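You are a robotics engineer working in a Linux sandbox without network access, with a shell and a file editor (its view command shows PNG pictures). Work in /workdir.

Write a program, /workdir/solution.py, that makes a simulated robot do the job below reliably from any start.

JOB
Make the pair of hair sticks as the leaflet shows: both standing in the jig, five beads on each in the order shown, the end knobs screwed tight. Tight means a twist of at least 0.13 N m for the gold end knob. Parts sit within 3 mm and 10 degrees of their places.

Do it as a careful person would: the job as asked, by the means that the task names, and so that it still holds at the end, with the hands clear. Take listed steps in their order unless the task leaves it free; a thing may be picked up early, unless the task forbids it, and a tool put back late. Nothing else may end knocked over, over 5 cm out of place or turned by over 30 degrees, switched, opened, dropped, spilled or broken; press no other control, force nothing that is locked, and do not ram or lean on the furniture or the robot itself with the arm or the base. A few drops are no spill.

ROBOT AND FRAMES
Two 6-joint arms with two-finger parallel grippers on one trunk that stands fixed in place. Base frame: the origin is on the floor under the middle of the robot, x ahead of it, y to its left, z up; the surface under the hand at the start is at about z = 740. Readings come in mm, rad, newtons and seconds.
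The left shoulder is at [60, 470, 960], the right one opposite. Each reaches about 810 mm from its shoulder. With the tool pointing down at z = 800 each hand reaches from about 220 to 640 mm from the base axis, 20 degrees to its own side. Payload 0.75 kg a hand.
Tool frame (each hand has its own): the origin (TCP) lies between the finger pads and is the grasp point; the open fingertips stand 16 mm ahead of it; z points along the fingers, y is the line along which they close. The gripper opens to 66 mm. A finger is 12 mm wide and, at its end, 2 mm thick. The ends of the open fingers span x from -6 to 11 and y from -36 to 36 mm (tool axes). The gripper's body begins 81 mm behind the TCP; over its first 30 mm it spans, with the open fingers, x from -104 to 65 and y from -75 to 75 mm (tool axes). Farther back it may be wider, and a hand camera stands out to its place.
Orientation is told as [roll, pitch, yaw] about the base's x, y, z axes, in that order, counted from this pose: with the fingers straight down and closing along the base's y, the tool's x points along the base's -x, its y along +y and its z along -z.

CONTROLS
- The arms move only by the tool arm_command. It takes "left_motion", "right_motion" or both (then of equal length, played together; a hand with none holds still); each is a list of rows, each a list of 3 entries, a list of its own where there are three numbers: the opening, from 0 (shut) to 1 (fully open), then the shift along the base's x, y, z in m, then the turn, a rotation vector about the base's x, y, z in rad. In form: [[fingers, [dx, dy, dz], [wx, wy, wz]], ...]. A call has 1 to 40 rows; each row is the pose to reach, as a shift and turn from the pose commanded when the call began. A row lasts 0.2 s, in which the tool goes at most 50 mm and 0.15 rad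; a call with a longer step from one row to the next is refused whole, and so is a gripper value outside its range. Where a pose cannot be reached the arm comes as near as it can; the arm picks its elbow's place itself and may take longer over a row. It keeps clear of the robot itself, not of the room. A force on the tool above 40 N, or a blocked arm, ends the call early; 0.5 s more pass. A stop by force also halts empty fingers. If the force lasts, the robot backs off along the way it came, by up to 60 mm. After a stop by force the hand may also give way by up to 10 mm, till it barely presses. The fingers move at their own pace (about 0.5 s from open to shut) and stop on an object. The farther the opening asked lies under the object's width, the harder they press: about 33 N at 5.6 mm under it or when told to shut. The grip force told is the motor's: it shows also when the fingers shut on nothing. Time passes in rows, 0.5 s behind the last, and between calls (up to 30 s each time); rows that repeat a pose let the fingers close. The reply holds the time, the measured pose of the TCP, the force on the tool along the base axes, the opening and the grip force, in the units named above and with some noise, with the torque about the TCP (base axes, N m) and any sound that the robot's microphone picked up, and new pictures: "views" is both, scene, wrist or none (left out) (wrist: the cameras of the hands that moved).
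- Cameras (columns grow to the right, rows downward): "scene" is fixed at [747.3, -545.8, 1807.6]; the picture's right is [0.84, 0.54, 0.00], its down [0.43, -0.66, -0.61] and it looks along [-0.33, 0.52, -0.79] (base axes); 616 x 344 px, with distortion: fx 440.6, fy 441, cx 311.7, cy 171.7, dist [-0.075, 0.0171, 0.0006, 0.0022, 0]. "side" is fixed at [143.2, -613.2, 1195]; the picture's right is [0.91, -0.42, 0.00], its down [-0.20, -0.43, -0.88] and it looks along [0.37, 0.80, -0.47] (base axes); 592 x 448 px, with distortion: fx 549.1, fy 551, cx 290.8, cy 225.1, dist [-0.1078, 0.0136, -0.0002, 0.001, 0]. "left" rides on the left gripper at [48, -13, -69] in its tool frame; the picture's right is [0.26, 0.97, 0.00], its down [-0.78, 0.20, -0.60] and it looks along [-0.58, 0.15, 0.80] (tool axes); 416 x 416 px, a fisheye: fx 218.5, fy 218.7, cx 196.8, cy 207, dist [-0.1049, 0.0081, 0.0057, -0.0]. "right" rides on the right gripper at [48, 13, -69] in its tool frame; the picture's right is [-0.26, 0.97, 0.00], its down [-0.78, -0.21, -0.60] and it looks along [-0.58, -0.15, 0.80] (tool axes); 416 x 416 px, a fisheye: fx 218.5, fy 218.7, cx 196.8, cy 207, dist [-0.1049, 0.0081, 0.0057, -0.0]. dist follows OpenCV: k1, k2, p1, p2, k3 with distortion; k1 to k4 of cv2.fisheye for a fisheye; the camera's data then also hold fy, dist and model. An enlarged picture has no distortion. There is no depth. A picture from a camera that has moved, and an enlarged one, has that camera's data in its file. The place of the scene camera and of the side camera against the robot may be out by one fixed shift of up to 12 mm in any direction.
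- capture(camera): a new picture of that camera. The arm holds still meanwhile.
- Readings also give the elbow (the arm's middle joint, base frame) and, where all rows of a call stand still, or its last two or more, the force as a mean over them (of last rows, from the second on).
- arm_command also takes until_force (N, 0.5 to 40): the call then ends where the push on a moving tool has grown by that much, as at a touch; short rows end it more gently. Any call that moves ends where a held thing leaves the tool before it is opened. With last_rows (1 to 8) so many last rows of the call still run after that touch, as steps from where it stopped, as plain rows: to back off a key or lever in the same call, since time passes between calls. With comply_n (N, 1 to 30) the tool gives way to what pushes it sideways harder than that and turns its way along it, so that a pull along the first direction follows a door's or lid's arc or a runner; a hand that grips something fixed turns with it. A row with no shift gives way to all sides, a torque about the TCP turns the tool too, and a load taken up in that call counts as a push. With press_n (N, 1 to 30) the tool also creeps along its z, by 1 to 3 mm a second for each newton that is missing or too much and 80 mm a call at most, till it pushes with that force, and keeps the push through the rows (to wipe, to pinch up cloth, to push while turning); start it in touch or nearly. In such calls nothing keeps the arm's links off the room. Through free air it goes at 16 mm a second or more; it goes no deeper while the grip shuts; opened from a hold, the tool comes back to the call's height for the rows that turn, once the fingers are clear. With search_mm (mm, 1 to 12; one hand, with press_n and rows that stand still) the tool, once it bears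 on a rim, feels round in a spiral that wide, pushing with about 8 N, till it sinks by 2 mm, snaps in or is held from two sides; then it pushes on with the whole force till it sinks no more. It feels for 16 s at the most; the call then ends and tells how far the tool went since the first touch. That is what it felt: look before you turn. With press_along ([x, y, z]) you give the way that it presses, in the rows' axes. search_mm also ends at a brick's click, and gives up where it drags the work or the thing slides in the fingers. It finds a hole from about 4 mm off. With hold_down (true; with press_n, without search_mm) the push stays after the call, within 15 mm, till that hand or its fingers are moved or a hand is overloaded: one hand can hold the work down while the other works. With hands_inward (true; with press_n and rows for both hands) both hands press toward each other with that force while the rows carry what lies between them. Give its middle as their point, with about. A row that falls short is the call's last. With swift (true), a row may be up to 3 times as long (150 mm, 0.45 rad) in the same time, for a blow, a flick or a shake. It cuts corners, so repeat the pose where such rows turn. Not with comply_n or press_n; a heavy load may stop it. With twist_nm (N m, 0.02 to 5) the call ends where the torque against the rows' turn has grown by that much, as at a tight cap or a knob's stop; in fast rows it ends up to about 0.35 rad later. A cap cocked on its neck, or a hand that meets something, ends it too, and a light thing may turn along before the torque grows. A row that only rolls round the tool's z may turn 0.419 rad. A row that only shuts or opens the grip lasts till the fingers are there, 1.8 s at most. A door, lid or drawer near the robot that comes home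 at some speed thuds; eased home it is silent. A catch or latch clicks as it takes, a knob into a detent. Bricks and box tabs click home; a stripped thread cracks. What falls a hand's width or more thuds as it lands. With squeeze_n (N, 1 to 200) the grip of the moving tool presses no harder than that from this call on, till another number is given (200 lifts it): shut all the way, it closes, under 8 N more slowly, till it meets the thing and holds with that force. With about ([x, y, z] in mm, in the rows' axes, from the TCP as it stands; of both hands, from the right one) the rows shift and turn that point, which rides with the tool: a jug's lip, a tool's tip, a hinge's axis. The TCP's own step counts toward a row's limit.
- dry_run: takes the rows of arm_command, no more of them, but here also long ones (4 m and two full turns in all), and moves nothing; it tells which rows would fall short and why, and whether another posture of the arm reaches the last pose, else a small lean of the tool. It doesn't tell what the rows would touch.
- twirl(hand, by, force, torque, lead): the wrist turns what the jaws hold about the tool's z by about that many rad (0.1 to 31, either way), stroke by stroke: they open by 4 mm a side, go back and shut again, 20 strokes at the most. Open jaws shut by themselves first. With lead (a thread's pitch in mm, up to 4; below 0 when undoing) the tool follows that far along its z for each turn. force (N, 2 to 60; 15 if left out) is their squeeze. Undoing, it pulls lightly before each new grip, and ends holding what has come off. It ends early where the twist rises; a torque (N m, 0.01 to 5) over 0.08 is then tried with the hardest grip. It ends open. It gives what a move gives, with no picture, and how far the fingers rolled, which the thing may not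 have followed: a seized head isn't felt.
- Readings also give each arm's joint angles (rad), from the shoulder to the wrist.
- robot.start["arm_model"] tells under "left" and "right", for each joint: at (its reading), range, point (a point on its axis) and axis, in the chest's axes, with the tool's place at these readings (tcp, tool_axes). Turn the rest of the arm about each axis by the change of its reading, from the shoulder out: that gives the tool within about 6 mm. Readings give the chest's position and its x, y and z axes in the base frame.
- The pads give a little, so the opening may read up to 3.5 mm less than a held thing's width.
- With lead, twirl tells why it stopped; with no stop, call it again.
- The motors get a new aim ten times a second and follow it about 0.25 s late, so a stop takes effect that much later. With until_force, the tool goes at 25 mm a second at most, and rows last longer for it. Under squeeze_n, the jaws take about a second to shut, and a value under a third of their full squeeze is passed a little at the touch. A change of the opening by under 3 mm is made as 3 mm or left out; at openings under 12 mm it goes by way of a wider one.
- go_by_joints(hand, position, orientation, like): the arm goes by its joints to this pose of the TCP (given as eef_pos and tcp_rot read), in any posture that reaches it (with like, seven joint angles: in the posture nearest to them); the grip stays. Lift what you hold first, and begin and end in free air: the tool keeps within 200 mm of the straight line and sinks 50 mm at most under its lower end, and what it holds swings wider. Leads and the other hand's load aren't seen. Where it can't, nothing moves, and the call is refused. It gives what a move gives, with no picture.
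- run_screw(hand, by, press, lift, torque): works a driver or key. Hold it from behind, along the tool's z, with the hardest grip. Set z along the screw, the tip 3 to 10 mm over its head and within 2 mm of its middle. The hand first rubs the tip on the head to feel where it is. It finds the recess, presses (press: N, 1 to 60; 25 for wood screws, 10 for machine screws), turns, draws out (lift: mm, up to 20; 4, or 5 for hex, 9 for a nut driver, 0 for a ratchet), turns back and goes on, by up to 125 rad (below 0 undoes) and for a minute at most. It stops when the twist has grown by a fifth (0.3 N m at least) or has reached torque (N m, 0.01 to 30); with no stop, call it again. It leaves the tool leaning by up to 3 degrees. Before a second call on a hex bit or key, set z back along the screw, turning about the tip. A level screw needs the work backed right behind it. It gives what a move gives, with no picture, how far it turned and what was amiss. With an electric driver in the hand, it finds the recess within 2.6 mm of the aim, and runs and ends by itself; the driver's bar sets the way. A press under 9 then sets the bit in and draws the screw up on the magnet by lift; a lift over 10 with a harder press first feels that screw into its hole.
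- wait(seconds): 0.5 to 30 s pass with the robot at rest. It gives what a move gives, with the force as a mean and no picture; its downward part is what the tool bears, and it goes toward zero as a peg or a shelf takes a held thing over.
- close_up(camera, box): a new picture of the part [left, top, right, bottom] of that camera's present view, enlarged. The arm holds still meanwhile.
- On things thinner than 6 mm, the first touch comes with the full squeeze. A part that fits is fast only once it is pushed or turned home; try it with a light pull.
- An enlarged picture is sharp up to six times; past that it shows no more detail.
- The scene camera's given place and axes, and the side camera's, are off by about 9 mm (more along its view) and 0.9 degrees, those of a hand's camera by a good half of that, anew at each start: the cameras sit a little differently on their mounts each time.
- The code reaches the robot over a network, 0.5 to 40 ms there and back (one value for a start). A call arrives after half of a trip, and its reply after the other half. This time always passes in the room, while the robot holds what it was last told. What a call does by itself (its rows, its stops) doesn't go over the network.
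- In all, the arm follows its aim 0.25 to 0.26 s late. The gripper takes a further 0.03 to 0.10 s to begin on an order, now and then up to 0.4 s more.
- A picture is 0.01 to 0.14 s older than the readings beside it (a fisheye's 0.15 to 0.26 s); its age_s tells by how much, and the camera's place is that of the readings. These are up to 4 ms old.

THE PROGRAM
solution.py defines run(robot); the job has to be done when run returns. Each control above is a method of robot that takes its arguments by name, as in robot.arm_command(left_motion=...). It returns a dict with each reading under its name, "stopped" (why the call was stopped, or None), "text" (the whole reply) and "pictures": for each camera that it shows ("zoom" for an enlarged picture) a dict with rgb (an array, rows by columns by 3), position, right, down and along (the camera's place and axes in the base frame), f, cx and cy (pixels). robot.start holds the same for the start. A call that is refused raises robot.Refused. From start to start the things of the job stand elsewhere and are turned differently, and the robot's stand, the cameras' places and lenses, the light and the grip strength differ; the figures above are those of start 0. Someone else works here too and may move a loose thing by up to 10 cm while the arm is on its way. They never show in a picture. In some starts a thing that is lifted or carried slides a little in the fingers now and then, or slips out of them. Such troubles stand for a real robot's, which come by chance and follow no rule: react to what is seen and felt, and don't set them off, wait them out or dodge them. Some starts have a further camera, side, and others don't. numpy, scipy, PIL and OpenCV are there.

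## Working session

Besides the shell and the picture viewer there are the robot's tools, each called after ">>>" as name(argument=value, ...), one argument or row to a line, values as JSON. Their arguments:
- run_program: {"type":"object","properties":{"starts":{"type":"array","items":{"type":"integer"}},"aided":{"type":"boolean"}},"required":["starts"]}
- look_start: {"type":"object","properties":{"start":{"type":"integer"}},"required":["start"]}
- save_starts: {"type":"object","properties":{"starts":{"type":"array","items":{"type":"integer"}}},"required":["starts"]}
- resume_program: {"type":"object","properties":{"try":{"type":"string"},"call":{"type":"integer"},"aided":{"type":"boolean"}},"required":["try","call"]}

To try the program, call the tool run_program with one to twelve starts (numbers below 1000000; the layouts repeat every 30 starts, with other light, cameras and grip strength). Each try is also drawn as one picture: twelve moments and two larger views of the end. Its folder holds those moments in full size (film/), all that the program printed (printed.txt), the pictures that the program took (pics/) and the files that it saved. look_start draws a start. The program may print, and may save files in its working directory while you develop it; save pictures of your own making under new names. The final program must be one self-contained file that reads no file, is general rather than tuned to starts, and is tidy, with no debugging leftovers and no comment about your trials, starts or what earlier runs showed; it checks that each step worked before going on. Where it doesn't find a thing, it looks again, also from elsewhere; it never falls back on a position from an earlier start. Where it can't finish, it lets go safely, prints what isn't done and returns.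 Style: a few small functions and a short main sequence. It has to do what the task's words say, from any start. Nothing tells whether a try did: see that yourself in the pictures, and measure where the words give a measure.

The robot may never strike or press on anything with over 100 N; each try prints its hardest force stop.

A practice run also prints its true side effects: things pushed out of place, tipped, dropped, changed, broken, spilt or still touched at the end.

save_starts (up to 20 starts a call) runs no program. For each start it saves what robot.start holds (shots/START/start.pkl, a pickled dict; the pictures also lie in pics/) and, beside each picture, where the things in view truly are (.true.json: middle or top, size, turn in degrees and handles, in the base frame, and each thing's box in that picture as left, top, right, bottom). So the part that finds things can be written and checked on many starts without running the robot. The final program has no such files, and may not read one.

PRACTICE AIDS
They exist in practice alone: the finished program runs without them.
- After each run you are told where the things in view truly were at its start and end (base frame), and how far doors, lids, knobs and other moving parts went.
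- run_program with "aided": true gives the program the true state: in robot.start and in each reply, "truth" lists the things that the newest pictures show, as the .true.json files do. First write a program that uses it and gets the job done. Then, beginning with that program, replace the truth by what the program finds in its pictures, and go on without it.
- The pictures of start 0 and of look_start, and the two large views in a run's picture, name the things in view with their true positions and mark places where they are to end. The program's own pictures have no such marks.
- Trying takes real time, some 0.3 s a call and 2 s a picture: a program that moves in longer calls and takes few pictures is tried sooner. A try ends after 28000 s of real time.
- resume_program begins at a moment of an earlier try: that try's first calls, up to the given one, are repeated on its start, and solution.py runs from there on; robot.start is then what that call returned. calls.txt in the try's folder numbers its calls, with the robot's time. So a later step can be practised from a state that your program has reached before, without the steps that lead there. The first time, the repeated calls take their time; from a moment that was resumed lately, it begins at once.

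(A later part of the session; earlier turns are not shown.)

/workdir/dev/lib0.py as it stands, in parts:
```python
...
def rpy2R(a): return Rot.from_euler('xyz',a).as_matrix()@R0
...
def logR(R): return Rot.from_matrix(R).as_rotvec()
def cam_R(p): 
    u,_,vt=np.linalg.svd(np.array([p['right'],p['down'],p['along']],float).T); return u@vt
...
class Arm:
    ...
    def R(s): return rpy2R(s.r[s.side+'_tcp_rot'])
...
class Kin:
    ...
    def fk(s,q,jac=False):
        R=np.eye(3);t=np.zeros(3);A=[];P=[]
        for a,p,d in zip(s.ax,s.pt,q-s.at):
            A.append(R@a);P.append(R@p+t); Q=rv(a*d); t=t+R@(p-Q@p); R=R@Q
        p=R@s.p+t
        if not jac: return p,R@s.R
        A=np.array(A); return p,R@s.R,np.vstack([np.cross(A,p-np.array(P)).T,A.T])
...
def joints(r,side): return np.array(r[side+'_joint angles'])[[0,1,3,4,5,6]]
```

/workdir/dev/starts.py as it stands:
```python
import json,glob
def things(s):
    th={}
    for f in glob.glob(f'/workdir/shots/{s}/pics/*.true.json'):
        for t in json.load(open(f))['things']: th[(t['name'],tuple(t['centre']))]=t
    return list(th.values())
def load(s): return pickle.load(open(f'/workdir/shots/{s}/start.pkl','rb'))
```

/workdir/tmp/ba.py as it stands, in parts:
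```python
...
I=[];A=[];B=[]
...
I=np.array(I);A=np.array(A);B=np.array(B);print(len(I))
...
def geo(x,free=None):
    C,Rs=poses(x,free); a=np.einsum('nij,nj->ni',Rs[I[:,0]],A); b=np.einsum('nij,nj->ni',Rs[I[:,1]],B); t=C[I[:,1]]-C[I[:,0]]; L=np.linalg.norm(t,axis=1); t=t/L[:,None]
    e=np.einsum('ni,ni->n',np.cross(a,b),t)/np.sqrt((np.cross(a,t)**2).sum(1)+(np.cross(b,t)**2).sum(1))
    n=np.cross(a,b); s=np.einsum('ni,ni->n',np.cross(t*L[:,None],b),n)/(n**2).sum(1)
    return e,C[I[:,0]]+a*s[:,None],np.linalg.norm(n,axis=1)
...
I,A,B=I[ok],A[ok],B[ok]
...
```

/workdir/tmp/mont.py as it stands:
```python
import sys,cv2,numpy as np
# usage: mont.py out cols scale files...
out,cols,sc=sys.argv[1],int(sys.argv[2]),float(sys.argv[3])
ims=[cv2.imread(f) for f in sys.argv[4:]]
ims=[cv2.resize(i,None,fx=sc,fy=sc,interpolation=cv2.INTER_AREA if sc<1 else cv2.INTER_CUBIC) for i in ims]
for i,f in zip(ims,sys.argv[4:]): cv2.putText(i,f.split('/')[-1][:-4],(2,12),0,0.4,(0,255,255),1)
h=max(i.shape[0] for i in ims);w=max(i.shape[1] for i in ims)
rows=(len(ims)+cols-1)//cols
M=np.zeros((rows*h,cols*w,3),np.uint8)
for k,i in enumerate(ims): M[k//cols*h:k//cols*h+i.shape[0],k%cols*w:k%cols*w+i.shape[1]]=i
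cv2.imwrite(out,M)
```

View /workdir/tmp/m.png

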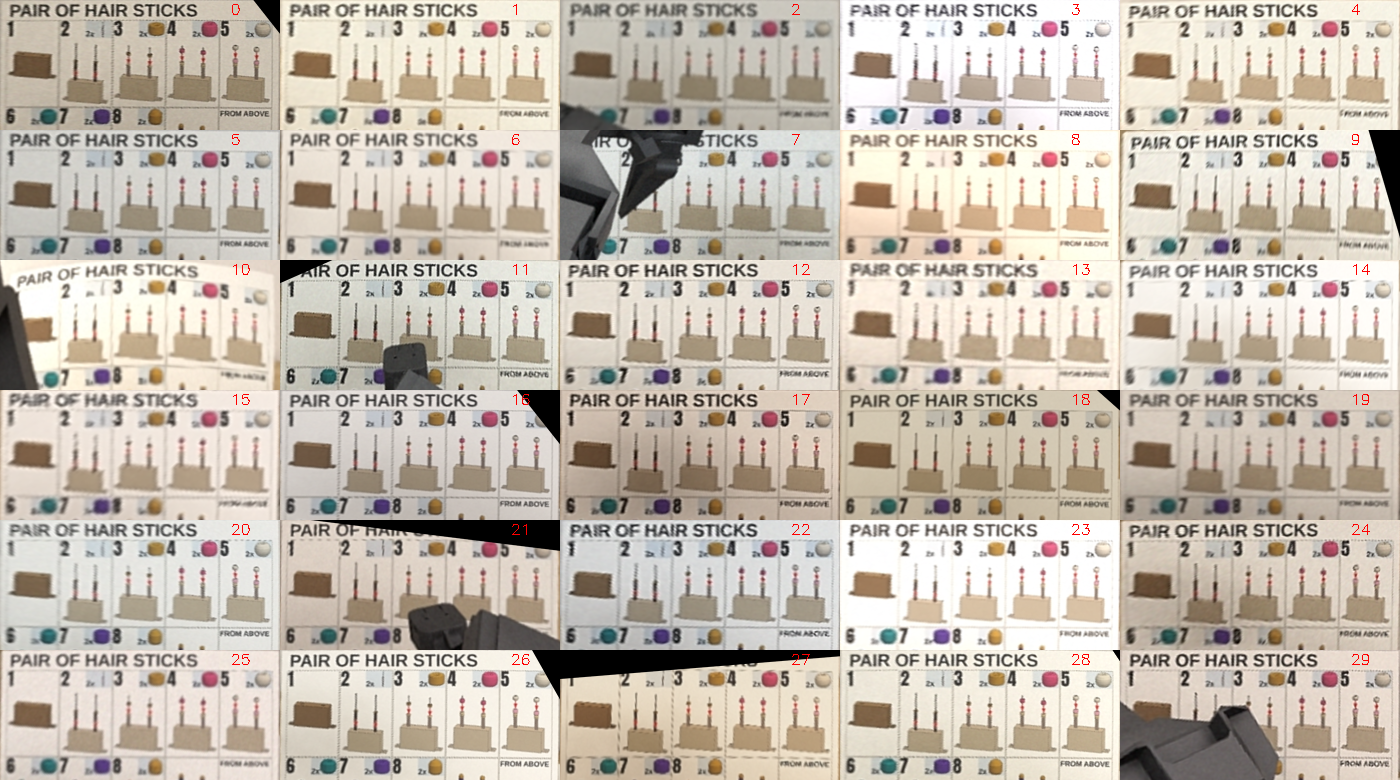

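```bash
cd /workdir; cat > tmp/a.py <<'E'
exec(open('dev/lib0.py').read()); exec(open('dev/starts.py').read())
for s in (0,1):
    st,S,V=pickle.load(open(f'runs/008_start{s}/S.pkl','rb')); K=Kin(st,'left')
    for name in('read','fk'):
        A=[];B=[];D=[]
        for r,p in V:
            P=np.array(r['left_eef_pos']);R=rpy2R(r['left_tcp_rot'])
            P2,R2=K.fk(joints(r,'left'))
            if name=='fk': P,R=P2,R2
            D.append(np.r_[P-P2,np.degrees(logR(R@R2.T))])
            A.append(np.c_[R,np.eye(3)]);B.append(p['position']-P)
        x=np.linalg.lstsq(np.vstack(A),np.hstack(B))[0]; print(s,name,x,(np.vstack(A)@x-np.hstack(B)).std(),np.mean(D,0),np.std(D,0))
ms=[]
for s in range(30):
    d=load(s)
    for side in('left','right'):
        K=Kin(d,side);p=d['pictures'][side]; P,R=K.p,K.R
        if s<4: print(s,side,R.T@(p['position']-P),np.degrees(logR(R.T@cam_R(p))),P-d[side+'_eef_pos'],p['f'],p['cx'],p['cy'],p['dist'],p['rgb'].shape)
E
python3 tmp/a.py 2>&1 | grep -v -i warn
```

```text
0 read [ 47.78 -12.65 -69.28  -1.31   0.37  -0.2 ] 0.1310946062980107 [-0.01  0.1   0.07  0.02  0.02  0.01] [0.19 0.31 0.3  0.04 0.06 0.08]
0 fk [ 47.8  -12.72 -69.34  -1.24   0.5   -0.17] 0.2525278754072088 [0. 0. 0. 0. 0. 0.] [0. 0. 0. 0. 0. 0.]
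1 read [ 47.8  -12.68 -69.4    0.25  -1.11  -0.28] 0.16024836027558362 [-0.1  -0.29 -0.09 -0.    0.02 -0.03] [0.26 0.36 0.3  0.04 0.06 0.07]
1 fk [ 47.7  -12.6  -69.64   0.11  -1.4   -0.59] 0.26817212035910243 [0. 0. 0. 0. 0. 0.] [0. 0. 0. 0. 0. 0.]
0 left [ 49.07 -12.35 -69.4 ] [-31.08 -24.11  72.31] [ 0.  -0.1 -0.3] 218.5 196.8 207.0 [-0.1   0.01  0.01 -0.  ] (416, 416, 3)
0 right [ 46.62  11.83 -70.17] [-25.65 -33.53 100.67] [ 0.1  0.1 -0.2] 218.5 196.8 207.0 [-0.1   0.01  0.01 -0.  ] (416, 416, 3)
1 left [ 47.58 -13.73 -69.29] [-31.14 -23.99  72.4 ] [0.2  0.13 0.  ] 218.5 196.8 207.0 [-0.1   0.01  0.01 -0.  ] (416, 416, 3)
1 right [ 47.99  13.75 -69.74] [-25.68 -33.37 100.78] [ 0.21 -0.06  0.  ] 218.5 196.8 207.0 [-0.1   0.01  0.01 -0.  ] (416, 416, 3)
2 left [ 47.84 -11.54 -69.11] [-31.18 -23.98  72.5 ] [-0.3  0.2  0. ] 218.5 196.8 207.0 [-0.1   0.01  0.01 -0.  ] (416, 416, 3)
2 right [ 47.4   11.18 -69.9 ] [-25.68 -33.35 100.86] [-0.5  0.3 -0.1] 218.5 196.8 207.0 [-0.1   0.01  0.01 -0.  ] (416, 416, 3)
3 left [ 49.26 -12.3  -68.91] [-31.18 -24.04  72.46] [-0.1 -0.2  0. ] 218.5 196.8 207.0 [-0.1   0.01  0.01 -0.  ] (416, 416, 3)
3 right [ 46.54  12.19 -69.81] [-25.69 -33.41 100.82] [-0.1 -0.1 -0.1] 218.5 196.8 207.0 [-0.1   0.01  0.01 -0.  ] (416, 416, 3)
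```

```bash
cd /workdir; cat > tmp/ba2.py <<'E'
src=open('tmp/ba.py').read().split("np.set_printoptions(precision=2)")[0]
exec(src)
keep=np.einsum('ni,ni->n',A,B)<np.cos(0.02); I,A,B=I[keep],A[keep],B[keep]
I0,A0,B0=I,A,B
sig=np.r_[[1e-4,.02,.02,.06,.06,.06],[.05]*3,[.008]*3,[1e-5]*6]
def fit():
    x=np.zeros(18)
    for sc in (0.02,0.005,0.0015):
        x=least_squares(lambda x:np.r_[np.sign(e:=geo(x)[0])*np.sqrt(np.log1p((e/sc)**2)),x/sig*0.5],x).x
    return x
x=fit(); e,X,par=geo(x); ok=abs(e)<0.004
print(len(e),ok.mean(),np.median(abs(e[ok]))*1000,np.degrees(x[:6]),x[6:9]*100,np.degrees(x[9:12]))
ok&=par>0.25
im=np.zeros((700,1400,3),np.uint8)
for p in X[ok]:
    if 700<p[2]<1050:
        c=(0,255,0) if abs(p[2]-740)<4 else (0,0,255) if p[2]<740 else (255,200,200)
        cv2.circle(im,(int((p[1]+400)*0.7),int((p[0]-100)*0.7)),1,c,-1)
        if p[2]<830: cv2.circle(im,(int(700+(p[0]-100)*0.8),int(600-(p[2]-720)*5)),1,c,-1)
cv2.imwrite('tmp/m.png',im)
rng=np.random.default_rng(0)
for t in range(5):
    sub=rng.choice(len(V),10,replace=False); k=np.isin(I0,sub).all(1); I,A,B=I0[k],A0[k],B0[k]
    y=fit(); print(k.sum(),np.degrees(y[:6]),y[6:9]*100,np.degrees(y[9:12]))
E
python3 tmp/ba2.py runs/008_start1;python3 tmp/ba2.py runs/008_start0
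```

```text
[1557, 1170, 777, 814, 1294, 491, 1492, 1230, 1446, 1333, 1353, 1372, 1379, 809, 1388, 1682, 619, 345, 792, 407, 621, 1479, 1354, 893, 1302, 1411]
[ 47.3  -13.41 -69.09] [0.52 0.47 0.29] [[ 0.26 -0.78 -0.58]
 [ 0.97  0.21  0.15]
 [-0.   -0.6   0.8 ]]
28140
25770 0.5296080714008538 0.8321239022214718 [ 0.    0.41  0.06 -1.36 -1.5   2.85] [-0.26  1.31  8.39] [-0.6  -0.24 -0.06]
5859 [ 0.    0.51  0.12 -1.37 -1.56  2.94] [-0.59  1.37  8.63] [-0.62 -0.22 -0.06]
3264 [-0.    0.73  0.07 -1.39 -1.69  2.83] [-0.42  1.4   8.81] [-0.59 -0.19 -0.06]
3100 [-0.    0.36  0.15 -1.3  -1.55  2.87] [0.07 1.66 8.2 ] [-0.57 -0.3  -0.06]
3779 [ 0.    0.34  0.3  -1.36 -1.57  2.86] [0.25 1.39 8.92] [-0.58 -0.36 -0.06]
3412 [ 0.    0.57  0.   -1.38 -1.54  2.82] [-0.2   1.21  8.48] [-0.63 -0.21 -0.06]
[1215, 1029, 1543, 575, 632, 1330, 343, 1404, 1063, 712, 1275, 1207, 1240, 1372, 910, 560, 1334, 1379, 1276, 352, 267, 470, 1102, 356, 560, 1450]
[ 48.89 -12.8  -69.27] [0.24 0.74 0.29] [[ 0.26 -0.77 -0.58]
 [ 0.97  0.21  0.15]
 [ 0.   -0.6   0.8 ]]
26887
25634 0.5160724038386518 0.7519311049812746 [ 0.    0.05  0.07  4.07 -0.9  -0.96] [-9.    4.95  3.76] [-0.1   0.44 -0.01]
3737 [-0.   -0.16  0.14  4.05 -0.87 -0.94] [-8.86  5.05  3.35] [-0.1   0.46 -0.  ]
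3232 [ 0.    0.33 -0.02  4.12 -0.95 -0.99] [-8.84  4.78  3.76] [-0.18  0.4   0.  ]
5889 [ 0.    0.81 -0.1   4.1  -0.92 -1.02] [-9.31  5.12  3.23] [-0.08  0.55 -0.  ]
3848 [-0.   -0.02 -0.01  4.11 -0.9  -0.97] [-8.86  5.01  3.63] [-0.1   0.47 -0.  ]
4225 [ 0.    0.01  0.13  4.06 -0.89 -0.9 ] [-8.87  4.97  3.54] [-0.05  0.39 -0.  ]
```

View /workdir/tmp/m.png

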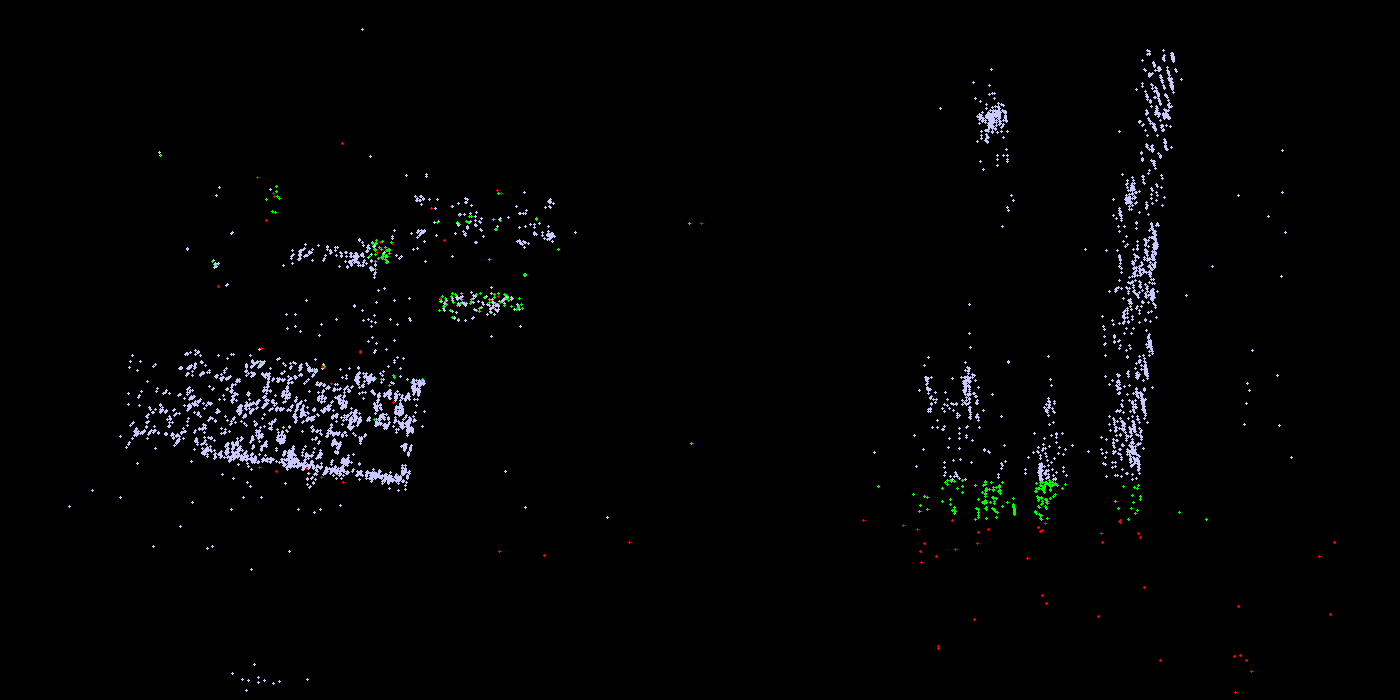

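```bash
cd /workdir; cat > dev/core.py <<'E'
import itertools

import cv2
import numpy as np
from scipy.optimize import least_squares
from scipy.spatial.transform import Rotation

# Lengths are in mm and angles in rad, in the base frame unless said otherwise.
X, Y, Z = np.eye(3)
TABLE = 740.0
FINGERTIP = 16.0            # from the TCP to the ends of the fingers
FULL_OPENING = 66.0
WRIST_REACH = 601.0         # from the shoulder to the wrist, with the elbow still bent a little
FRICTION = np.array([3.0, 9.0, 8.0, 3.5, 4.5, 3.0]) / 1000   # how far each joint trails its aim


class Trouble(Exception):
    """A step has not worked."""


# ---------------------------------------------------------------- geometry

def unit(v):
    v = np.asarray(v, float)
    return v / np.linalg.norm(v, axis=-1, keepdims=True)


def length(v):
    return float(np.linalg.norm(v))


def turn(vector):
    return cv2.Rodrigues(np.asarray(vector, float))[0]


def turn_between(start, end):
    return Rotation.from_matrix(end @ start.T).as_rotvec()


def nearest_rotation(matrix):
    u, _, vt = np.linalg.svd(matrix)
    return u @ vt


def level(heading):
    return np.array([np.cos(heading), np.sin(heading), 0.0])


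def heading_of(v):
    return float(np.arctan2(v[1], v[0]))


def attitude(heading, lean=0.0):
    """Tool axes with the fingers down, leaning towards the heading, and the camera behind them."""
    return turn(Z * heading) @ turn(-Y * lean) @ np.diag([-1.0, 1.0, -1.0])


class View:
    """A picture, with the true places of its camera and of the tool that carries it."""

    def __init__(self, picture, tool, mount):
        self.picture, self.rgb, self.tool = picture, picture["rgb"], tool
        self.origin, self.axes = tool[0] + tool[1] @ mount[0], tool[1] @ mount[1]
        self.focal = np.array([picture["f"], picture.get("fy", picture["f"])])
        self.middle = np.array([picture["cx"], picture["cy"]])
        self.fisheye = picture["dist"] if picture.get("model") == "fisheye" else None

    def bend(self, angle):
        return 1 + sum(k * angle ** (2 * i + 2) for i, k in enumerate(self.fisheye))

    def project(self, points):
        local = (np.asarray(points, float) - self.origin) @ self.axes
        across, along = local[..., :2], local[..., 2:]
        if self.fisheye is None:
            return across / np.maximum(along, 1e-3) * self.focal + self.middle
        radius = np.linalg.norm(across, axis=-1, keepdims=True) + 1e-9
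        angle = np.minimum(np.arctan2(radius, along), 1.7)
        return across / radius * angle * self.bend(angle) * self.focal + self.middle

    def rays(self, pixels):
        across = (np.asarray(pixels, float) - self.middle) / self.focal
        radius = np.linalg.norm(across, axis=-1, keepdims=True) + 1e-9
        angle = np.arctan(radius)
        if self.fisheye is not None:
            for _ in range(20):
                angle = radius / self.bend(angle)
        return np.concatenate([across / radius * np.sin(angle), np.cos(angle)], -1) @ self.axes.T

    def at_height(self, pixels, z):
        rays = self.rays(pixels)
        return self.origin + rays * (z - self.origin[2]) / rays[..., 2:]

    def to_tool(self, points):
        return (points - self.tool[0]) @ self.tool[1]

    def from_tool(self, points):
        return self.tool[0] + points @ self.tool[1].T


def triangulate(sights):
    """The point nearest to the rays of all (view, pixel) pairs."""
    across = [np.eye(3) - np.outer(ray, ray) for ray in (view.rays(pixel) for view, pixel in sights)]
    return np.linalg.solve(sum(across), sum(a @ view.origin for a, (view, _) in zip(across, sights)))


# ---------------------------------------------------------------- arms

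class Arm:
    """One arm, moved in true poses: the offsets and the friction of its joints are allowed for."""

    JOINTS = [0, 1, 3, 4, 5, 6]

    def __init__(self, robot, side):
        self.robot, self.side = robot, side
        start, model = robot.start, robot.start["arm_model"][side]
        chest, origin = np.array(start["chest axes"]).T, np.array(start["chest position"])
        self.zero, self.limits, points, axes = (
            np.array(model[key])[self.JOINTS] for key in ("at", "range", "point", "axis"))
        self.points, self.axes = origin + points @ chest.T, unit(axes @ chest.T)
        self.home = origin + chest @ model["tcp"], nearest_rotation(chest @ np.array(model["tool_axes"]).T)
        self.shoulder = self.points[1]
        self.hand_length = length(self.home[0] - self.points[4])
        self.offsets = np.zeros(6)      # true joint angles less the readings
        self.sag = np.zeros(6)          # how far the aim lies beyond the joints at rest
        self.lens = start["pictures"][side]
        self.camera_shift = np.zeros(3)
        self.take(start)
        self.aim = self.joints.copy()
        self.opening = self.width
        position, axes = self.forward(self.joints)
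        self.told_mount = self.mount = (
            (self.lens["position"] - position) @ axes, axes.T @ self.camera_axes(self.lens))

    def take(self, reply):
        self.reply = reply
        rotation = Rotation.from_euler("xyz", reply[self.side + "_tcp_rot"]).as_matrix() @ attitude(0)
        rough = np.array(reply[self.side + "_joint angles"])[self.JOINTS]
        self.joints = self.inverse(np.array(reply[self.side + "_eef_pos"]), rotation, rough)
        self.width = reply[self.side + "_gripper_width"]
        self.force = np.array(reply[self.side + "_wrist_force"])
        return reply

    def forward(self, joints, jacobian=False):
        rotation, shift, axes, points = np.eye(3), np.zeros(3), [], []
        for axis, point, angle in zip(self.axes, self.points, joints - self.zero):
            axes.append(rotation @ axis)
            points.append(rotation @ point + shift)
            step = turn(axis * angle)
            rotation, shift = rotation @ step, shift + rotation @ (point - step @ point)
        position = rotation @ self.home[0] + shift
        if not jacobian:
            return position, rotation @ self.home[1]
        axes = np.array(axes)
        return position, rotation @ self.home[1], np.vstack([np.cross(axes, position - points).T, axes.T])

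    def inverse(self, position, rotation, near):
        joints = np.array(near, float)
        for _ in range(60):
            at, axes, jacobian = self.forward(joints, jacobian=True)
            step = np.linalg.lstsq(jacobian, np.r_[position - at, turn_between(axes, rotation)], rcond=None)[0]
            joints += step * min(1.0, 0.2 / (abs(step).max() + 1e-12))
            if abs(step).max() < 1e-6:
                return joints
        raise Trouble(f"the {self.side} arm cannot reach {np.round(position)}")

    @property
    def pose(self):
        return self.forward(self.joints + self.offsets)

    @property
    def position(self):
        return self.pose[0]

    @property
    def rotation(self):
        return self.pose[1]

    def heading_to(self, point):
        return heading_of(point - self.shoulder)

    def reaches(self, position, rotation, margin=0.0):
        wrist = position - self.hand_length * rotation[:, 2]
        return 200 < length(wrist - self.shoulder) < WRIST_REACH - margin

    def send(self, aims, **options):
        """Plays one row for each aim of the joints, and more where a step would be too long."""
        steps = []
        for aim in aims:
            last = steps[-1] if steps else self.aim
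            (p0, r0), (p1, r1) = self.forward(last), self.forward(aim)
            count = int(max(length(p1 - p0) / 44, length(turn_between(r0, r1)) / 0.135)) + 1
            steps += [last + (aim - last) * (i + 1) / count for i in range(count)]
        for first in range(0, len(steps), 40):
            position, rotation = self.forward(self.aim)
            rows = [[min(1.0, self.opening / FULL_OPENING), ((p - position) / 1000).tolist(),
                     turn_between(rotation, r).tolist()] for p, r in map(self.forward, steps[first:first + 40])]
            self.take(self.robot.arm_command(**{self.side + "_motion": rows}, **options))
            self.aim = steps[first:first + 40][-1]
            if self.reply["stopped"]:
                self.aim = self.joints + self.sag
                return False
        return True

    def follow(self, path, free=True, **options):
        """Leads the joints along a path of true angles, each aimed ahead by its friction."""
        path = np.array(path) - self.offsets
        lead = np.clip((self.aim - self.sag - self.joints) / FRICTION, -1, 1)
        aims = []
        for last, joints in zip([self.joints, *path], path):
            lead = np.clip(lead + (joints - last) / 0.0007, -1, 1)
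            aims.append(joints + self.sag + lead * FRICTION)
        if not self.send(aims + [aims[-1]] * 2 + [path[-1] + self.sag], **options):
            return False
        if free:
            self.sag = self.sag + np.where(abs(lead) > 0.99, path[-1] - self.joints, 0)
        return True

    def route(self, poses, step):
        """Joint angles along straight lines from here through the poses."""
        path, (p0, r0) = [self.joints + self.offsets], self.pose
        for p1, r1 in poses:
            swing = turn_between(r0, r1)
            count = int(max(length(p1 - p0) / step, length(swing) / min(0.12, step / 100))) + 1
            for share in np.arange(1, count + 1) / count:
                path.append(self.inverse(p0 + (p1 - p0) * share, turn(swing * share) @ r0, path[-1]))
            p0, r0 = p1, r1
        if np.any(np.array(path[1:]) < self.limits[:, 0]) or np.any(np.array(path[1:]) > self.limits[:, 1]):
            raise Trouble(f"the way of the {self.side} arm passes a joint's stop")
        return path[1:]

    def move(self, *poses, step=30.0, **options):
        if not self.follow(self.route(poses, step), **options):
            raise Trouble(f"the {self.side} arm was stopped: {self.reply['stopped']}")

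    def settle(self, position, rotation, within=0.6, onward=-Z, tries=6):
        """Comes to a pose by short run-ups, every joint turning as it will on the way onward."""
        target = self.inverse(position, rotation, self.joints + self.offsets)
        jacobian = self.forward(target, jacobian=True)[2]
        rates = np.linalg.solve(jacobian, np.r_[onward, 0, 0, 0])
        run_up = 3.0 * rates + np.where(rates > -1e-4, 0.003, -0.003)
        for _ in range(tries):
            if length(self.position - position) < within and length(turn_between(self.rotation, rotation)) < 0.02:
                return
            start = self.route([self.forward(target - run_up)], 10.0)
            if not self.follow(start + [target - run_up * share for share in (1, 0.5, 0)]):
                raise Trouble(f"the {self.side} arm was stopped: {self.reply['stopped']}")

    def grip(self, opening, **options):
        self.opening = max(0.0, opening)
        self.send([self.aim] * 3, **options)

    @staticmethod
    def camera_axes(picture):
        return nearest_rotation(np.array([picture["right"], picture["down"], picture["along"]]).T)

    def joints_in(self, picture, near):
        """The joint readings that a picture was taken with."""
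        axes = self.camera_axes(picture) @ self.told_mount[1].T
        return self.inverse(picture["position"] - self.camera_shift - axes @ self.told_mount[0], axes, near)

    def view_of(self, picture, joints):
        return View(picture, self.forward(joints + self.offsets), self.mount)

    def look(self):
        picture = self.robot.capture(camera=self.side)["pictures"][self.side]
        return self.view_of(picture, self.joints_in(picture, self.joints))

    def look_closely(self, point, radius):
        """An enlarged picture of what lies within the radius of a point."""
        wide = self.view_of(self.lens, self.joints)
        middle = wide.project(point)
        half = max(24.0, radius / length(point - wide.origin) * wide.focal[0])
        size = np.array(wide.rgb.shape[1::-1])
        low = np.clip(middle - half, 0, size - 2 * half)
        picture = self.robot.close_up(camera=self.side, box=[int(v) for v in (*low, *(low + 2 * half))])["pictures"]["zoom"]
        return self.view_of(picture, self.joints_in(picture, self.joints))


# ---------------------------------------------------------------- calibration

def matched_rays(views):
    """Pairs of rays, in camera axes, to features that two of the views share."""
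    greys = [cv2.resize(cv2.cvtColor(view.rgb, cv2.COLOR_RGB2GRAY), None, fx=2, fy=2,
                        interpolation=cv2.INTER_CUBIC) for view in views]
    brightest = np.percentile(greys, 80, axis=0)
    scenery = cv2.erode(np.uint8(brightest > 0.5 * np.percentile(brightest, 80)), np.ones((15, 15)))
    sift, features = cv2.SIFT_create(1500, contrastThreshold=0.015, enable_precise_upscale=True), []
    for view, grey in zip(views, greys):
        points, looks = sift.detectAndCompute(grey, scenery)
        features.append((view.rays([np.array(p.pt) / 2 - 0.25 for p in points]) @ view.axes, looks))
    pairs = [(i, j, *features[i][0][best.queryIdx], *features[j][0][best.trainIdx])
             for i, j in itertools.combinations(range(len(views)), 2)
             for best, second in cv2.BFMatcher().knnMatch(features[i][1], features[j][1], k=2)
             if best.distance < 0.7 * second.distance]
    pairs = np.array(pairs).reshape(-1, 8)
    return pairs[np.sum(pairs[:, 2:5] * pairs[:, 5:], axis=1) < np.cos(0.02)]


def calibrate(arm, shots, pairs, marks=()):
    """Fits the joints' offsets and the camera's mount so that all shots (picture, joints) agree.

    A mark is the known height of a point with the (shot, pixel) pairs in which it is seen.
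    """
    first, second = pairs[:, 0].astype(int), pairs[:, 1].astype(int)
    spread = np.r_[1e-4, 0.01, 0.01, 0.06, 0.06, 0.06, [5.0] * 3, [0.008] * 3]

    def adopt(values):
        values = values * spread
        arm.offsets = values[:6]
        arm.mount = arm.told_mount[0] + values[6:9], turn(values[9:]) @ arm.told_mount[1]
        return [arm.view_of(*shot) for shot in shots]

    def gaps(views):
        origins, axes = np.array([v.origin for v in views]), np.array([v.axes for v in views])
        a = np.einsum("nij,nj->ni", axes[first], pairs[:, 2:5])
        b = np.einsum("nij,nj->ni", axes[second], pairs[:, 5:])
        base = unit(origins[second] - origins[first])
        return np.sum(np.cross(a, b) * base, 1) / np.sqrt(np.sum(np.cross(a, base) ** 2 + np.cross(b, base) ** 2, 1))

    def misfit(values, scale):
        views, errors = adopt(values), []
        for height, sights in marks:
            places = np.array([views[shot].at_height(pixel, height) for shot, pixel in sights])
            errors += list((places - np.median(places, axis=0))[:, :2].ravel() / 0.5)
        errors, misses = np.array(errors), gaps(views) / scale
        return np.r_[np.sign(misses) * np.sqrt(np.log1p(misses ** 2)),
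                     5 * np.sign(errors) * np.sqrt(np.log1p(errors ** 2)), 2 * values]

    values = np.zeros(12)
    for scale in (0.02, 0.005, 0.0015):
        values = least_squares(misfit, values, args=(scale,), max_nfev=25).x
    return int(np.sum(abs(gaps(adopt(values))) < 0.002))


def survey(arm, stations):
    """Takes a picture at each station; returns the shots (picture, joints)."""
    pictures, joints = [], []
    for pose in stations:
        arm.move(pose)
        arm.take(arm.robot.wait(seconds=0.5))
        pictures.append(arm.look().picture)
        joints.append(arm.joints)
    poses = [arm.forward(j) for j in joints]
    fit = np.linalg.lstsq(np.vstack([np.c_[axes, np.eye(3)] for _, axes in poses]),
                          np.hstack([p["position"] - at for p, (at, _) in zip(pictures, poses)]), rcond=None)[0]
    arm.told_mount = fit[:3], nearest_rotation(sum(axes.T @ arm.camera_axes(p) for p, (_, axes) in zip(pictures, poses)))
    arm.camera_shift = fit[3:]
    return [(picture, arm.joints_in(picture, near)) for picture, near in zip(pictures, joints)]


def stations(arm):
    """Poses high over the table, turned and tilted every way, on the arm's own side."""
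    side = np.sign(arm.shoulder[1])
    table = [(330, 330, 950, 0.3, 0.0, 0.0), (400, 400, 900, -0.5, 0.1, 0.3), (430, 300, 900, -1.3, -0.2, 0.0),
             (330, 260, 910, -0.9, 0.5, -0.3), (420, 200, 920, 0.6, 0.1, 0.35), (380, 150, 900, 0.0, 0.55, 0.0),
             (440, 90, 950, -0.7, 0.25, 0.0), (350, 80, 930, -1.5, 0.0, 0.25), (330, 130, 970, -0.3, -0.3, -0.2),
             (300, 200, 900, 0.1, 0.2, -0.35)]
    return [(np.array([x, side * y, z]), attitude(side * heading, lean) @ turn(X * side * roll))
            for x, y, z, heading, lean, roll in table]
E
cat > dev/dbg.py <<'E'
import pickle, time
np.set_printoptions(precision=2, suppress=True, linewidth=200)
def truth(r,name): return [np.array(t['centre']) for t in r['truth'] if name in t['name']]
KEEP={}
def keep(name,obj):
    KEEP.setdefault(name,[]).append(obj)
def vd(v): return dict(picture=v.picture,tool=v.tool,mount=(v.to_tool(v.origin),v.tool[1].T@v.axes))
def dv(d): return View(d['picture'],d['tool'],d['mount'])
def dump(): pickle.dump(KEEP,open('K.pkl','wb'))
class FakeRobot:
    def __init__(s,start): s.start=start
E
cat > tmp/a.py <<'E'
exec(open('dev/core.py').read()); exec(open('dev/dbg.py').read())
st=pickle.load(open('shots/0/start.pkl','rb'))
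for side in('left','right'):
    A=Arm(FakeRobot(st),side)
    for p,R in stations(A):
        path=A.route([(p,R)],30); A.joints=path[-1]; print(side,len(path),A.joints,length(p-200*R[:,2]-A.shoulder))
E
python3 tmp/a.py
```

```text
left 4 [ 0.48 -0.11  2.07  0.    1.18  0.78] 358.7144268077324
left 8 [ 0.03  0.13  2.    0.35  1.09 -0.67] 375.07605491282555
left 8 [ 0.5   0.36  1.64 -0.15  1.29 -0.75] 454.7695406400466
left 8 [ 0.81 -0.17  2.42 -0.62  0.45  0.49] 268.9313542359428
left 13 [0.63 0.18 1.87 0.04 0.73 1.19] 406.610373054277
left 7 [ 0.98  0.26  1.89 -0.66  0.78  1.41] 401.3473410017964
left 7 [ 0.79  0.49  1.26 -0.03  1.14  0.1 ] 521.6412949104079
left 8 [ 0.85  0.6   1.14  0.2   1.56 -0.67] 539.8476346464564
left 11 [ 0.9   0.54  1.13 -0.    1.83  0.57] 541.6815943979592
left 6 [ 1.02  0.28  1.81 -0.33  1.31  1.28] 419.9692473044638
right 11 [ 0.48 -0.11  2.07  0.    1.18  0.78] 358.7144268077324
right 8 [ 0.03  0.13  2.    0.35  1.09 -0.67] 375.07605491282555
right 8 [ 0.5   0.36  1.64 -0.15  1.29 -0.75] 454.7695406400466
right 8 [ 0.81 -0.17  2.42 -0.62  0.45  0.49] 268.9313542359428
right 13 [0.63 0.18 1.87 0.04 0.73 1.19] 406.610373054277
right 7 [ 0.98  0.26  1.89 -0.66  0.78  1.41] 401.3473410017964
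right 7 [ 0.79  0.49  1.26 -0.03  1.14  0.1 ] 521.6412949104079
right 8 [ 0.85  0.6   1.14  0.2   1.56 -0.67] 539.8476346464564
right 11 [ 0.9   0.54  1.13 -0.    1.83  0.57] 541.6815943979592
right 6 [ 1.02  0.28  1.81 -0.33  1.31  1.28] 419.9692473044638
```

```bash
cd /workdir; cat > dev/e4.py <<'E'
def run(robot):
    try: main(robot)
    finally: dump()
def main(robot):
    L=Arm(robot,'left'); Rr=Arm(robot,'right'); keep('start',robot.start)
    Rr.move(stations(Rr)[0])
    shots=survey(L,stations(L)); keep('shots',shots); keep('told',(L.told_mount,L.camera_shift))
    t=time.time(); pairs=matched_rays([L.view_of(*s) for s in shots]); t1=time.time()
    n=calibrate(L,shots,pairs); print(n,len(pairs),t1-t,time.time()-t1,np.degrees(L.offsets),L.mount[0]-L.told_mount[0])
    m=np.mean(truth(robot.start,'stick'),0); jig=m+[52,-222,56]
    rng=np.random.default_rng(0)
    slot=jig+[0,-38,0]
    R=attitude(L.heading_to(slot),0.35)
    L.move((slot+[0,0,150],R)); print('move err',L.position-slot-[0,0,150])
    for i in range(6):
        p=slot+[0,0,135]+rng.normal(size=3)*1.5; c=L.reply['clock']
        L.settle(p,R,0.5); print('settle',L.position-p,round(L.reply['clock']-c,1),end=' ')
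        L.move((p-[0,0,15],R),step=5); print('down',L.position-p+[0,0,15],end=' ')
        L.take(robot.wait(seconds=2)); print('wait',L.position-p+[0,0,15])
    L.move((jig+[30,-38,50],attitude(-0.5,0.0))); keep('slot',vd(L.look())); keep('slot',vd(L.look_closely(slot,15)))
    L.move((jig+[0,38,35],attitude(-0.3,0.2))); keep('slot',vd(L.look())); keep('slot',vd(L.look_closely(jig+[0,38,0],15)))
    L.move((jig+[0,100,80],attitude(-0.3,0.2)))
    s=truth(robot.start,'stick')[1]
    L.move((s+[30,80,50],attitude(0,0.0))); keep('stick',vd(L.look())); keep('stick',vd(L.look_closely(s+[0,85,0],20)))
    L.move((s+[30,80,30],attitude(0,0.7))); keep('stick',vd(L.look())); keep('stick',vd(L.look_closely(s+[0,85,0],20)))
    L.move((s+[20,-80,40],attitude(0,0.0))); keep('stick',vd(L.look())); keep('stick',vd(L.look_closely(s+[0,-90,0],12)))
    keep('stick',vd(L.look_closely(s+[0,-20,0],20)))
    for k in truth(robot.start,'knob'):
        L.move((k+[0,0,70],attitude(-0.2,0.0)))
        L.move((k+[0,0,32],attitude(-0.2,0.7))); keep('knob',vd(L.look_closely(k,18)))
    L.move((k+[0,0,100],attitude(-0.2,0.0)))
    for g in (66,30,10): L.grip(g); keep('fing',(L.width,vd(L.look_closely(L.position+L.rotation[:,2]*10,45))))
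    r=robot.dry_run(left_motion=[[1,[0.02*i,0,0],[0,0,0]] for i in range(1,12)]); print(r['text'][:600]); print(L.position)
E
cat dev/core.py dev/dbg.py dev/e4.py > solution.py
```

```text
(no output)
```

>>> run_program(
  starts=[3],
  aided=true,
)

```text
start 3: the program crashed; ended at 169 s after 102 calls; force stops 1, the hardest at 42 N; side effects: none; picture: runs/009_start3/film.png
truly, at the start (base frame, mm): brown hair stick middle [338.0, 302.0, 764.0], turned 0.0 degrees; gold spacer bead middle [381.0, -224.0, 748.0], turned -89.0 degrees; pink barrel bead middle [329.0, -134.0, 751.0], turned -89.0 degrees; white pearl bead middle [432.0, -269.0, 752.0], turned -89.0 degrees; teal faceted bead middle [380.0, -179.0, 751.0], turned -89.0 degrees; purple drum bead middle [332.0, -272.0, 749.0], turned -89.0 degrees; brown hair stick middle [386.0, 302.0, 764.0], turned 0.0 degrees; gold spacer bead middle [429.0, -131.0, 748.0], turned -89.0 degrees; pink barrel bead middle [382.0, -270.0, 751.0], turned -89.0 degrees; white pearl bead middle [330.0, -180.0, 752.0], turned -89.0 degrees; teal faceted bead middle [331.0, -226.0, 751.0], turned -89.0 degrees; purple drum bead middle [430.0, -177.0, 749.0], turned -89.0 degrees; gold end knob middle [496.0, 321.0, 757.0], turned -91.0 degrees; gold end knob middle [535.0, 240.0, 748.0], turned -22.0 degrees; orange barrel bead middle [379.0, -133.0, 751.0], turned -89.0 degrees; bead tray middle [380.0, -201.0, 744.0], turned -89.0 degrees
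truly, at the end (base frame, mm): brown hair stick middle [338.0, 302.0, 764.0], turned 0.0 degrees; gold spacer bead middle [381.0, -224.0, 748.0], turned -89.0 degrees; pink barrel bead middle [329.0, -134.0, 751.0], turned -89.0 degrees; white pearl bead middle [432.0, -269.0, 752.0], turned -89.0 degrees; teal faceted bead middle [380.0, -179.0, 751.0], turned -89.0 degrees; purple drum bead middle [332.0, -272.0, 749.0], turned -89.0 degrees; brown hair stick middle [428.0, 306.0, 746.0], turned 177.0 degrees; gold spacer bead middle [429.0, -131.0, 748.0], turned -89.0 degrees; pink barrel bead middle [382.0, -270.0, 751.0], turned -89.0 degrees; white pearl bead middle [330.0, -180.0, 752.0], turned -89.0 degrees; teal faceted bead middle [331.0, -226.0, 751.0], turned -89.0 degrees; purple drum bead middle [430.0, -177.0, 749.0], turned -89.0 degrees; gold end knob middle [496.0, 321.0, 757.0], turned -91.0 degrees; gold end knob middle [535.0, 240.0, 748.0], turned -22.0 degrees; leaflet middle [660.0, -42.0, 873.0], turned -80.0 degrees; green faceted bead middle [431.0, -223.0, 751.0], turned -89.0 degrees
500 1756 1.7036008834838867 0.5456318855285645 [ 0.   -0.19 -0.    1.98  2.46  1.67] [-0.47  4.17 -0.69]
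move err [2.81 3.47 2.85]
settle [ 0.84 -1.28  6.73] 12.1 down [0.54 1.71 3.63] wait [0.73 1.7  3.93]
settle [1.27 1.04 0.62] 12.0 down [-0.39 -1.63  6.09] wait [-0.29 -1.53  5.59]
settle [-1.1  -0.2  -2.04] 11.8 down [0.36 0.98 6.13] wait [-0.04  0.69  5.94]
settle [-0.   -0.94 -1.42] 12.0 down [-0.06  1.41  2.85] wait [-0.06  1.09  3.15]
settle [-0.06  0.11 -0.14] 12.0 down [0.57 1.5  5.54] wait [0.66 1.3  5.54]
settle [ 0.59  0.32 -2.76] 12.0 down [-1.29  1.2   2.93] wait [-0.89  0.88  3.42]
Traceback (most recent call last):
  File "solution.py", line 372, in run
    try: main(robot)
         ~~~~^^^^^^^
  File "solution.py", line 400, in main
    L.move((k+[0,0,32],attitude(-0.2,0.7))); keep('knob',vd(L.look_closely(k,18)))
    ~~~~~~^^^^^^^^^^^^^^^^^^^^^^^^^^^^^^^^^
  File "solution.py", line 233, in move
    raise Trouble(f"the {self.side} arm was stopped: {self.reply['stopped']}")
<run_path>.Trouble: the left arm was stopped: stopped in row 12 (left hand): the force on the tool passed its limit at 42 N (the readings are from after the stop); the commanded pose is now the measured one
```

```bash
cd /workdir; d=$(ls -d runs/*|tail -1); head -c 1200 $d/printed.txt;  python3 tmp/mont.py tmp/m.png 4 1 $(ls $d/pics/*zoom.png)
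```

```text
500 1756 1.7036008834838867 0.5456318855285645 [ 0.   -0.19 -0.    1.98  2.46  1.67] [-0.47  4.17 -0.69]
move err [2.81 3.47 2.85]
settle [ 0.84 -1.28  6.73] 12.1 down [0.54 1.71 3.63] wait [0.73 1.7  3.93]
settle [1.27 1.04 0.62] 12.0 down [-0.39 -1.63  6.09] wait [-0.29 -1.53  5.59]
settle [-1.1  -0.2  -2.04] 11.8 down [0.36 0.98 6.13] wait [-0.04  0.69  5.94]
settle [-0.   -0.94 -1.42] 12.0 down [-0.06  1.41  2.85] wait [-0.06  1.09  3.15]
settle [-0.06  0.11 -0.14] 12.0 down [0.57 1.5  5.54] wait [0.66 1.3  5.54]
settle [ 0.59  0.32 -2.76] 12.0 down [-1.29  1.2   2.93] wait [-0.89  0.88  3.42]
Traceback (most recent call last):
  File "solution.py", line 372, in run
    try: main(robot)
         ~~~~^^^^^^^
  File "solution.py", line 400, in main
    L.move((k+[0,0,32],attitude(-0.2,0.7))); keep('knob',vd(L.look_closely(k,18)))
    ~~~~~~^^^^^^^^^^^^^^^^^^^^^^^^^^^^^^^^^
  File "solution.py", line 233, in move
    raise Trouble(f"the {self.side} arm was stopped: {s
```

View /workdir/tmp/m.png

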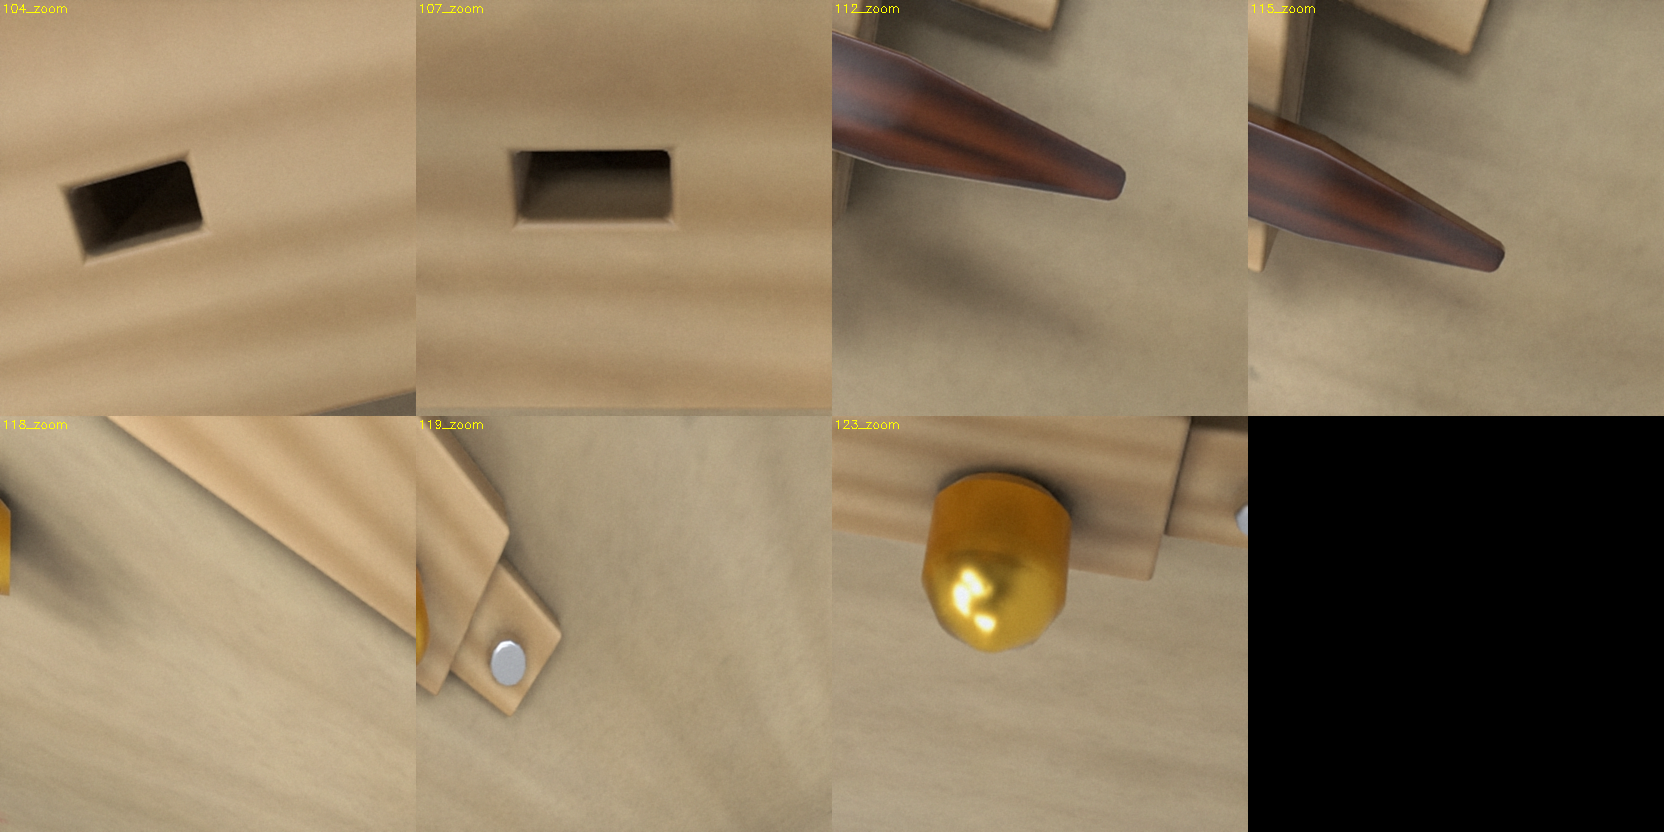

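```bash
cd /workdir; d=runs/009_start3; ls $d/film; tail -22 $d/calls.txt | tr '\n' ';'; python3 tmp/mont.py tmp/m.png 3 1 $d/film/1[01]*.png $d/pics/111_left.png $d/pics/114_left.png $d/pics/117_left.png
```

```text
00_0s.png
01_13s.png
02_28s.png
03_53s.png
04_65s.png
05_77s.png
06_90s.png
07_102s.png
08_114s.png
09_136s.png
10_153s.png
11_169s.png
81 147.0 s arm_command;82 147.0 s capture;83 147.0 s close_up;84 148.7 s arm_command;85 148.7 s capture;86 148.8 s close_up;87 150.5 s arm_command;88 153.2 s arm_command;89 153.2 s capture;90 153.3 s close_up;91 155.0 s arm_command;92 155.0 s capture;93 155.0 s close_up;94 157.6 s arm_command;95 157.6 s capture;96 157.6 s close_up;97 157.6 s close_up;98 160.5 s arm_command;99 163.9 s arm_command;100 163.9 s close_up;101 165.9 s arm_command;102 169.2 s arm_command;
```

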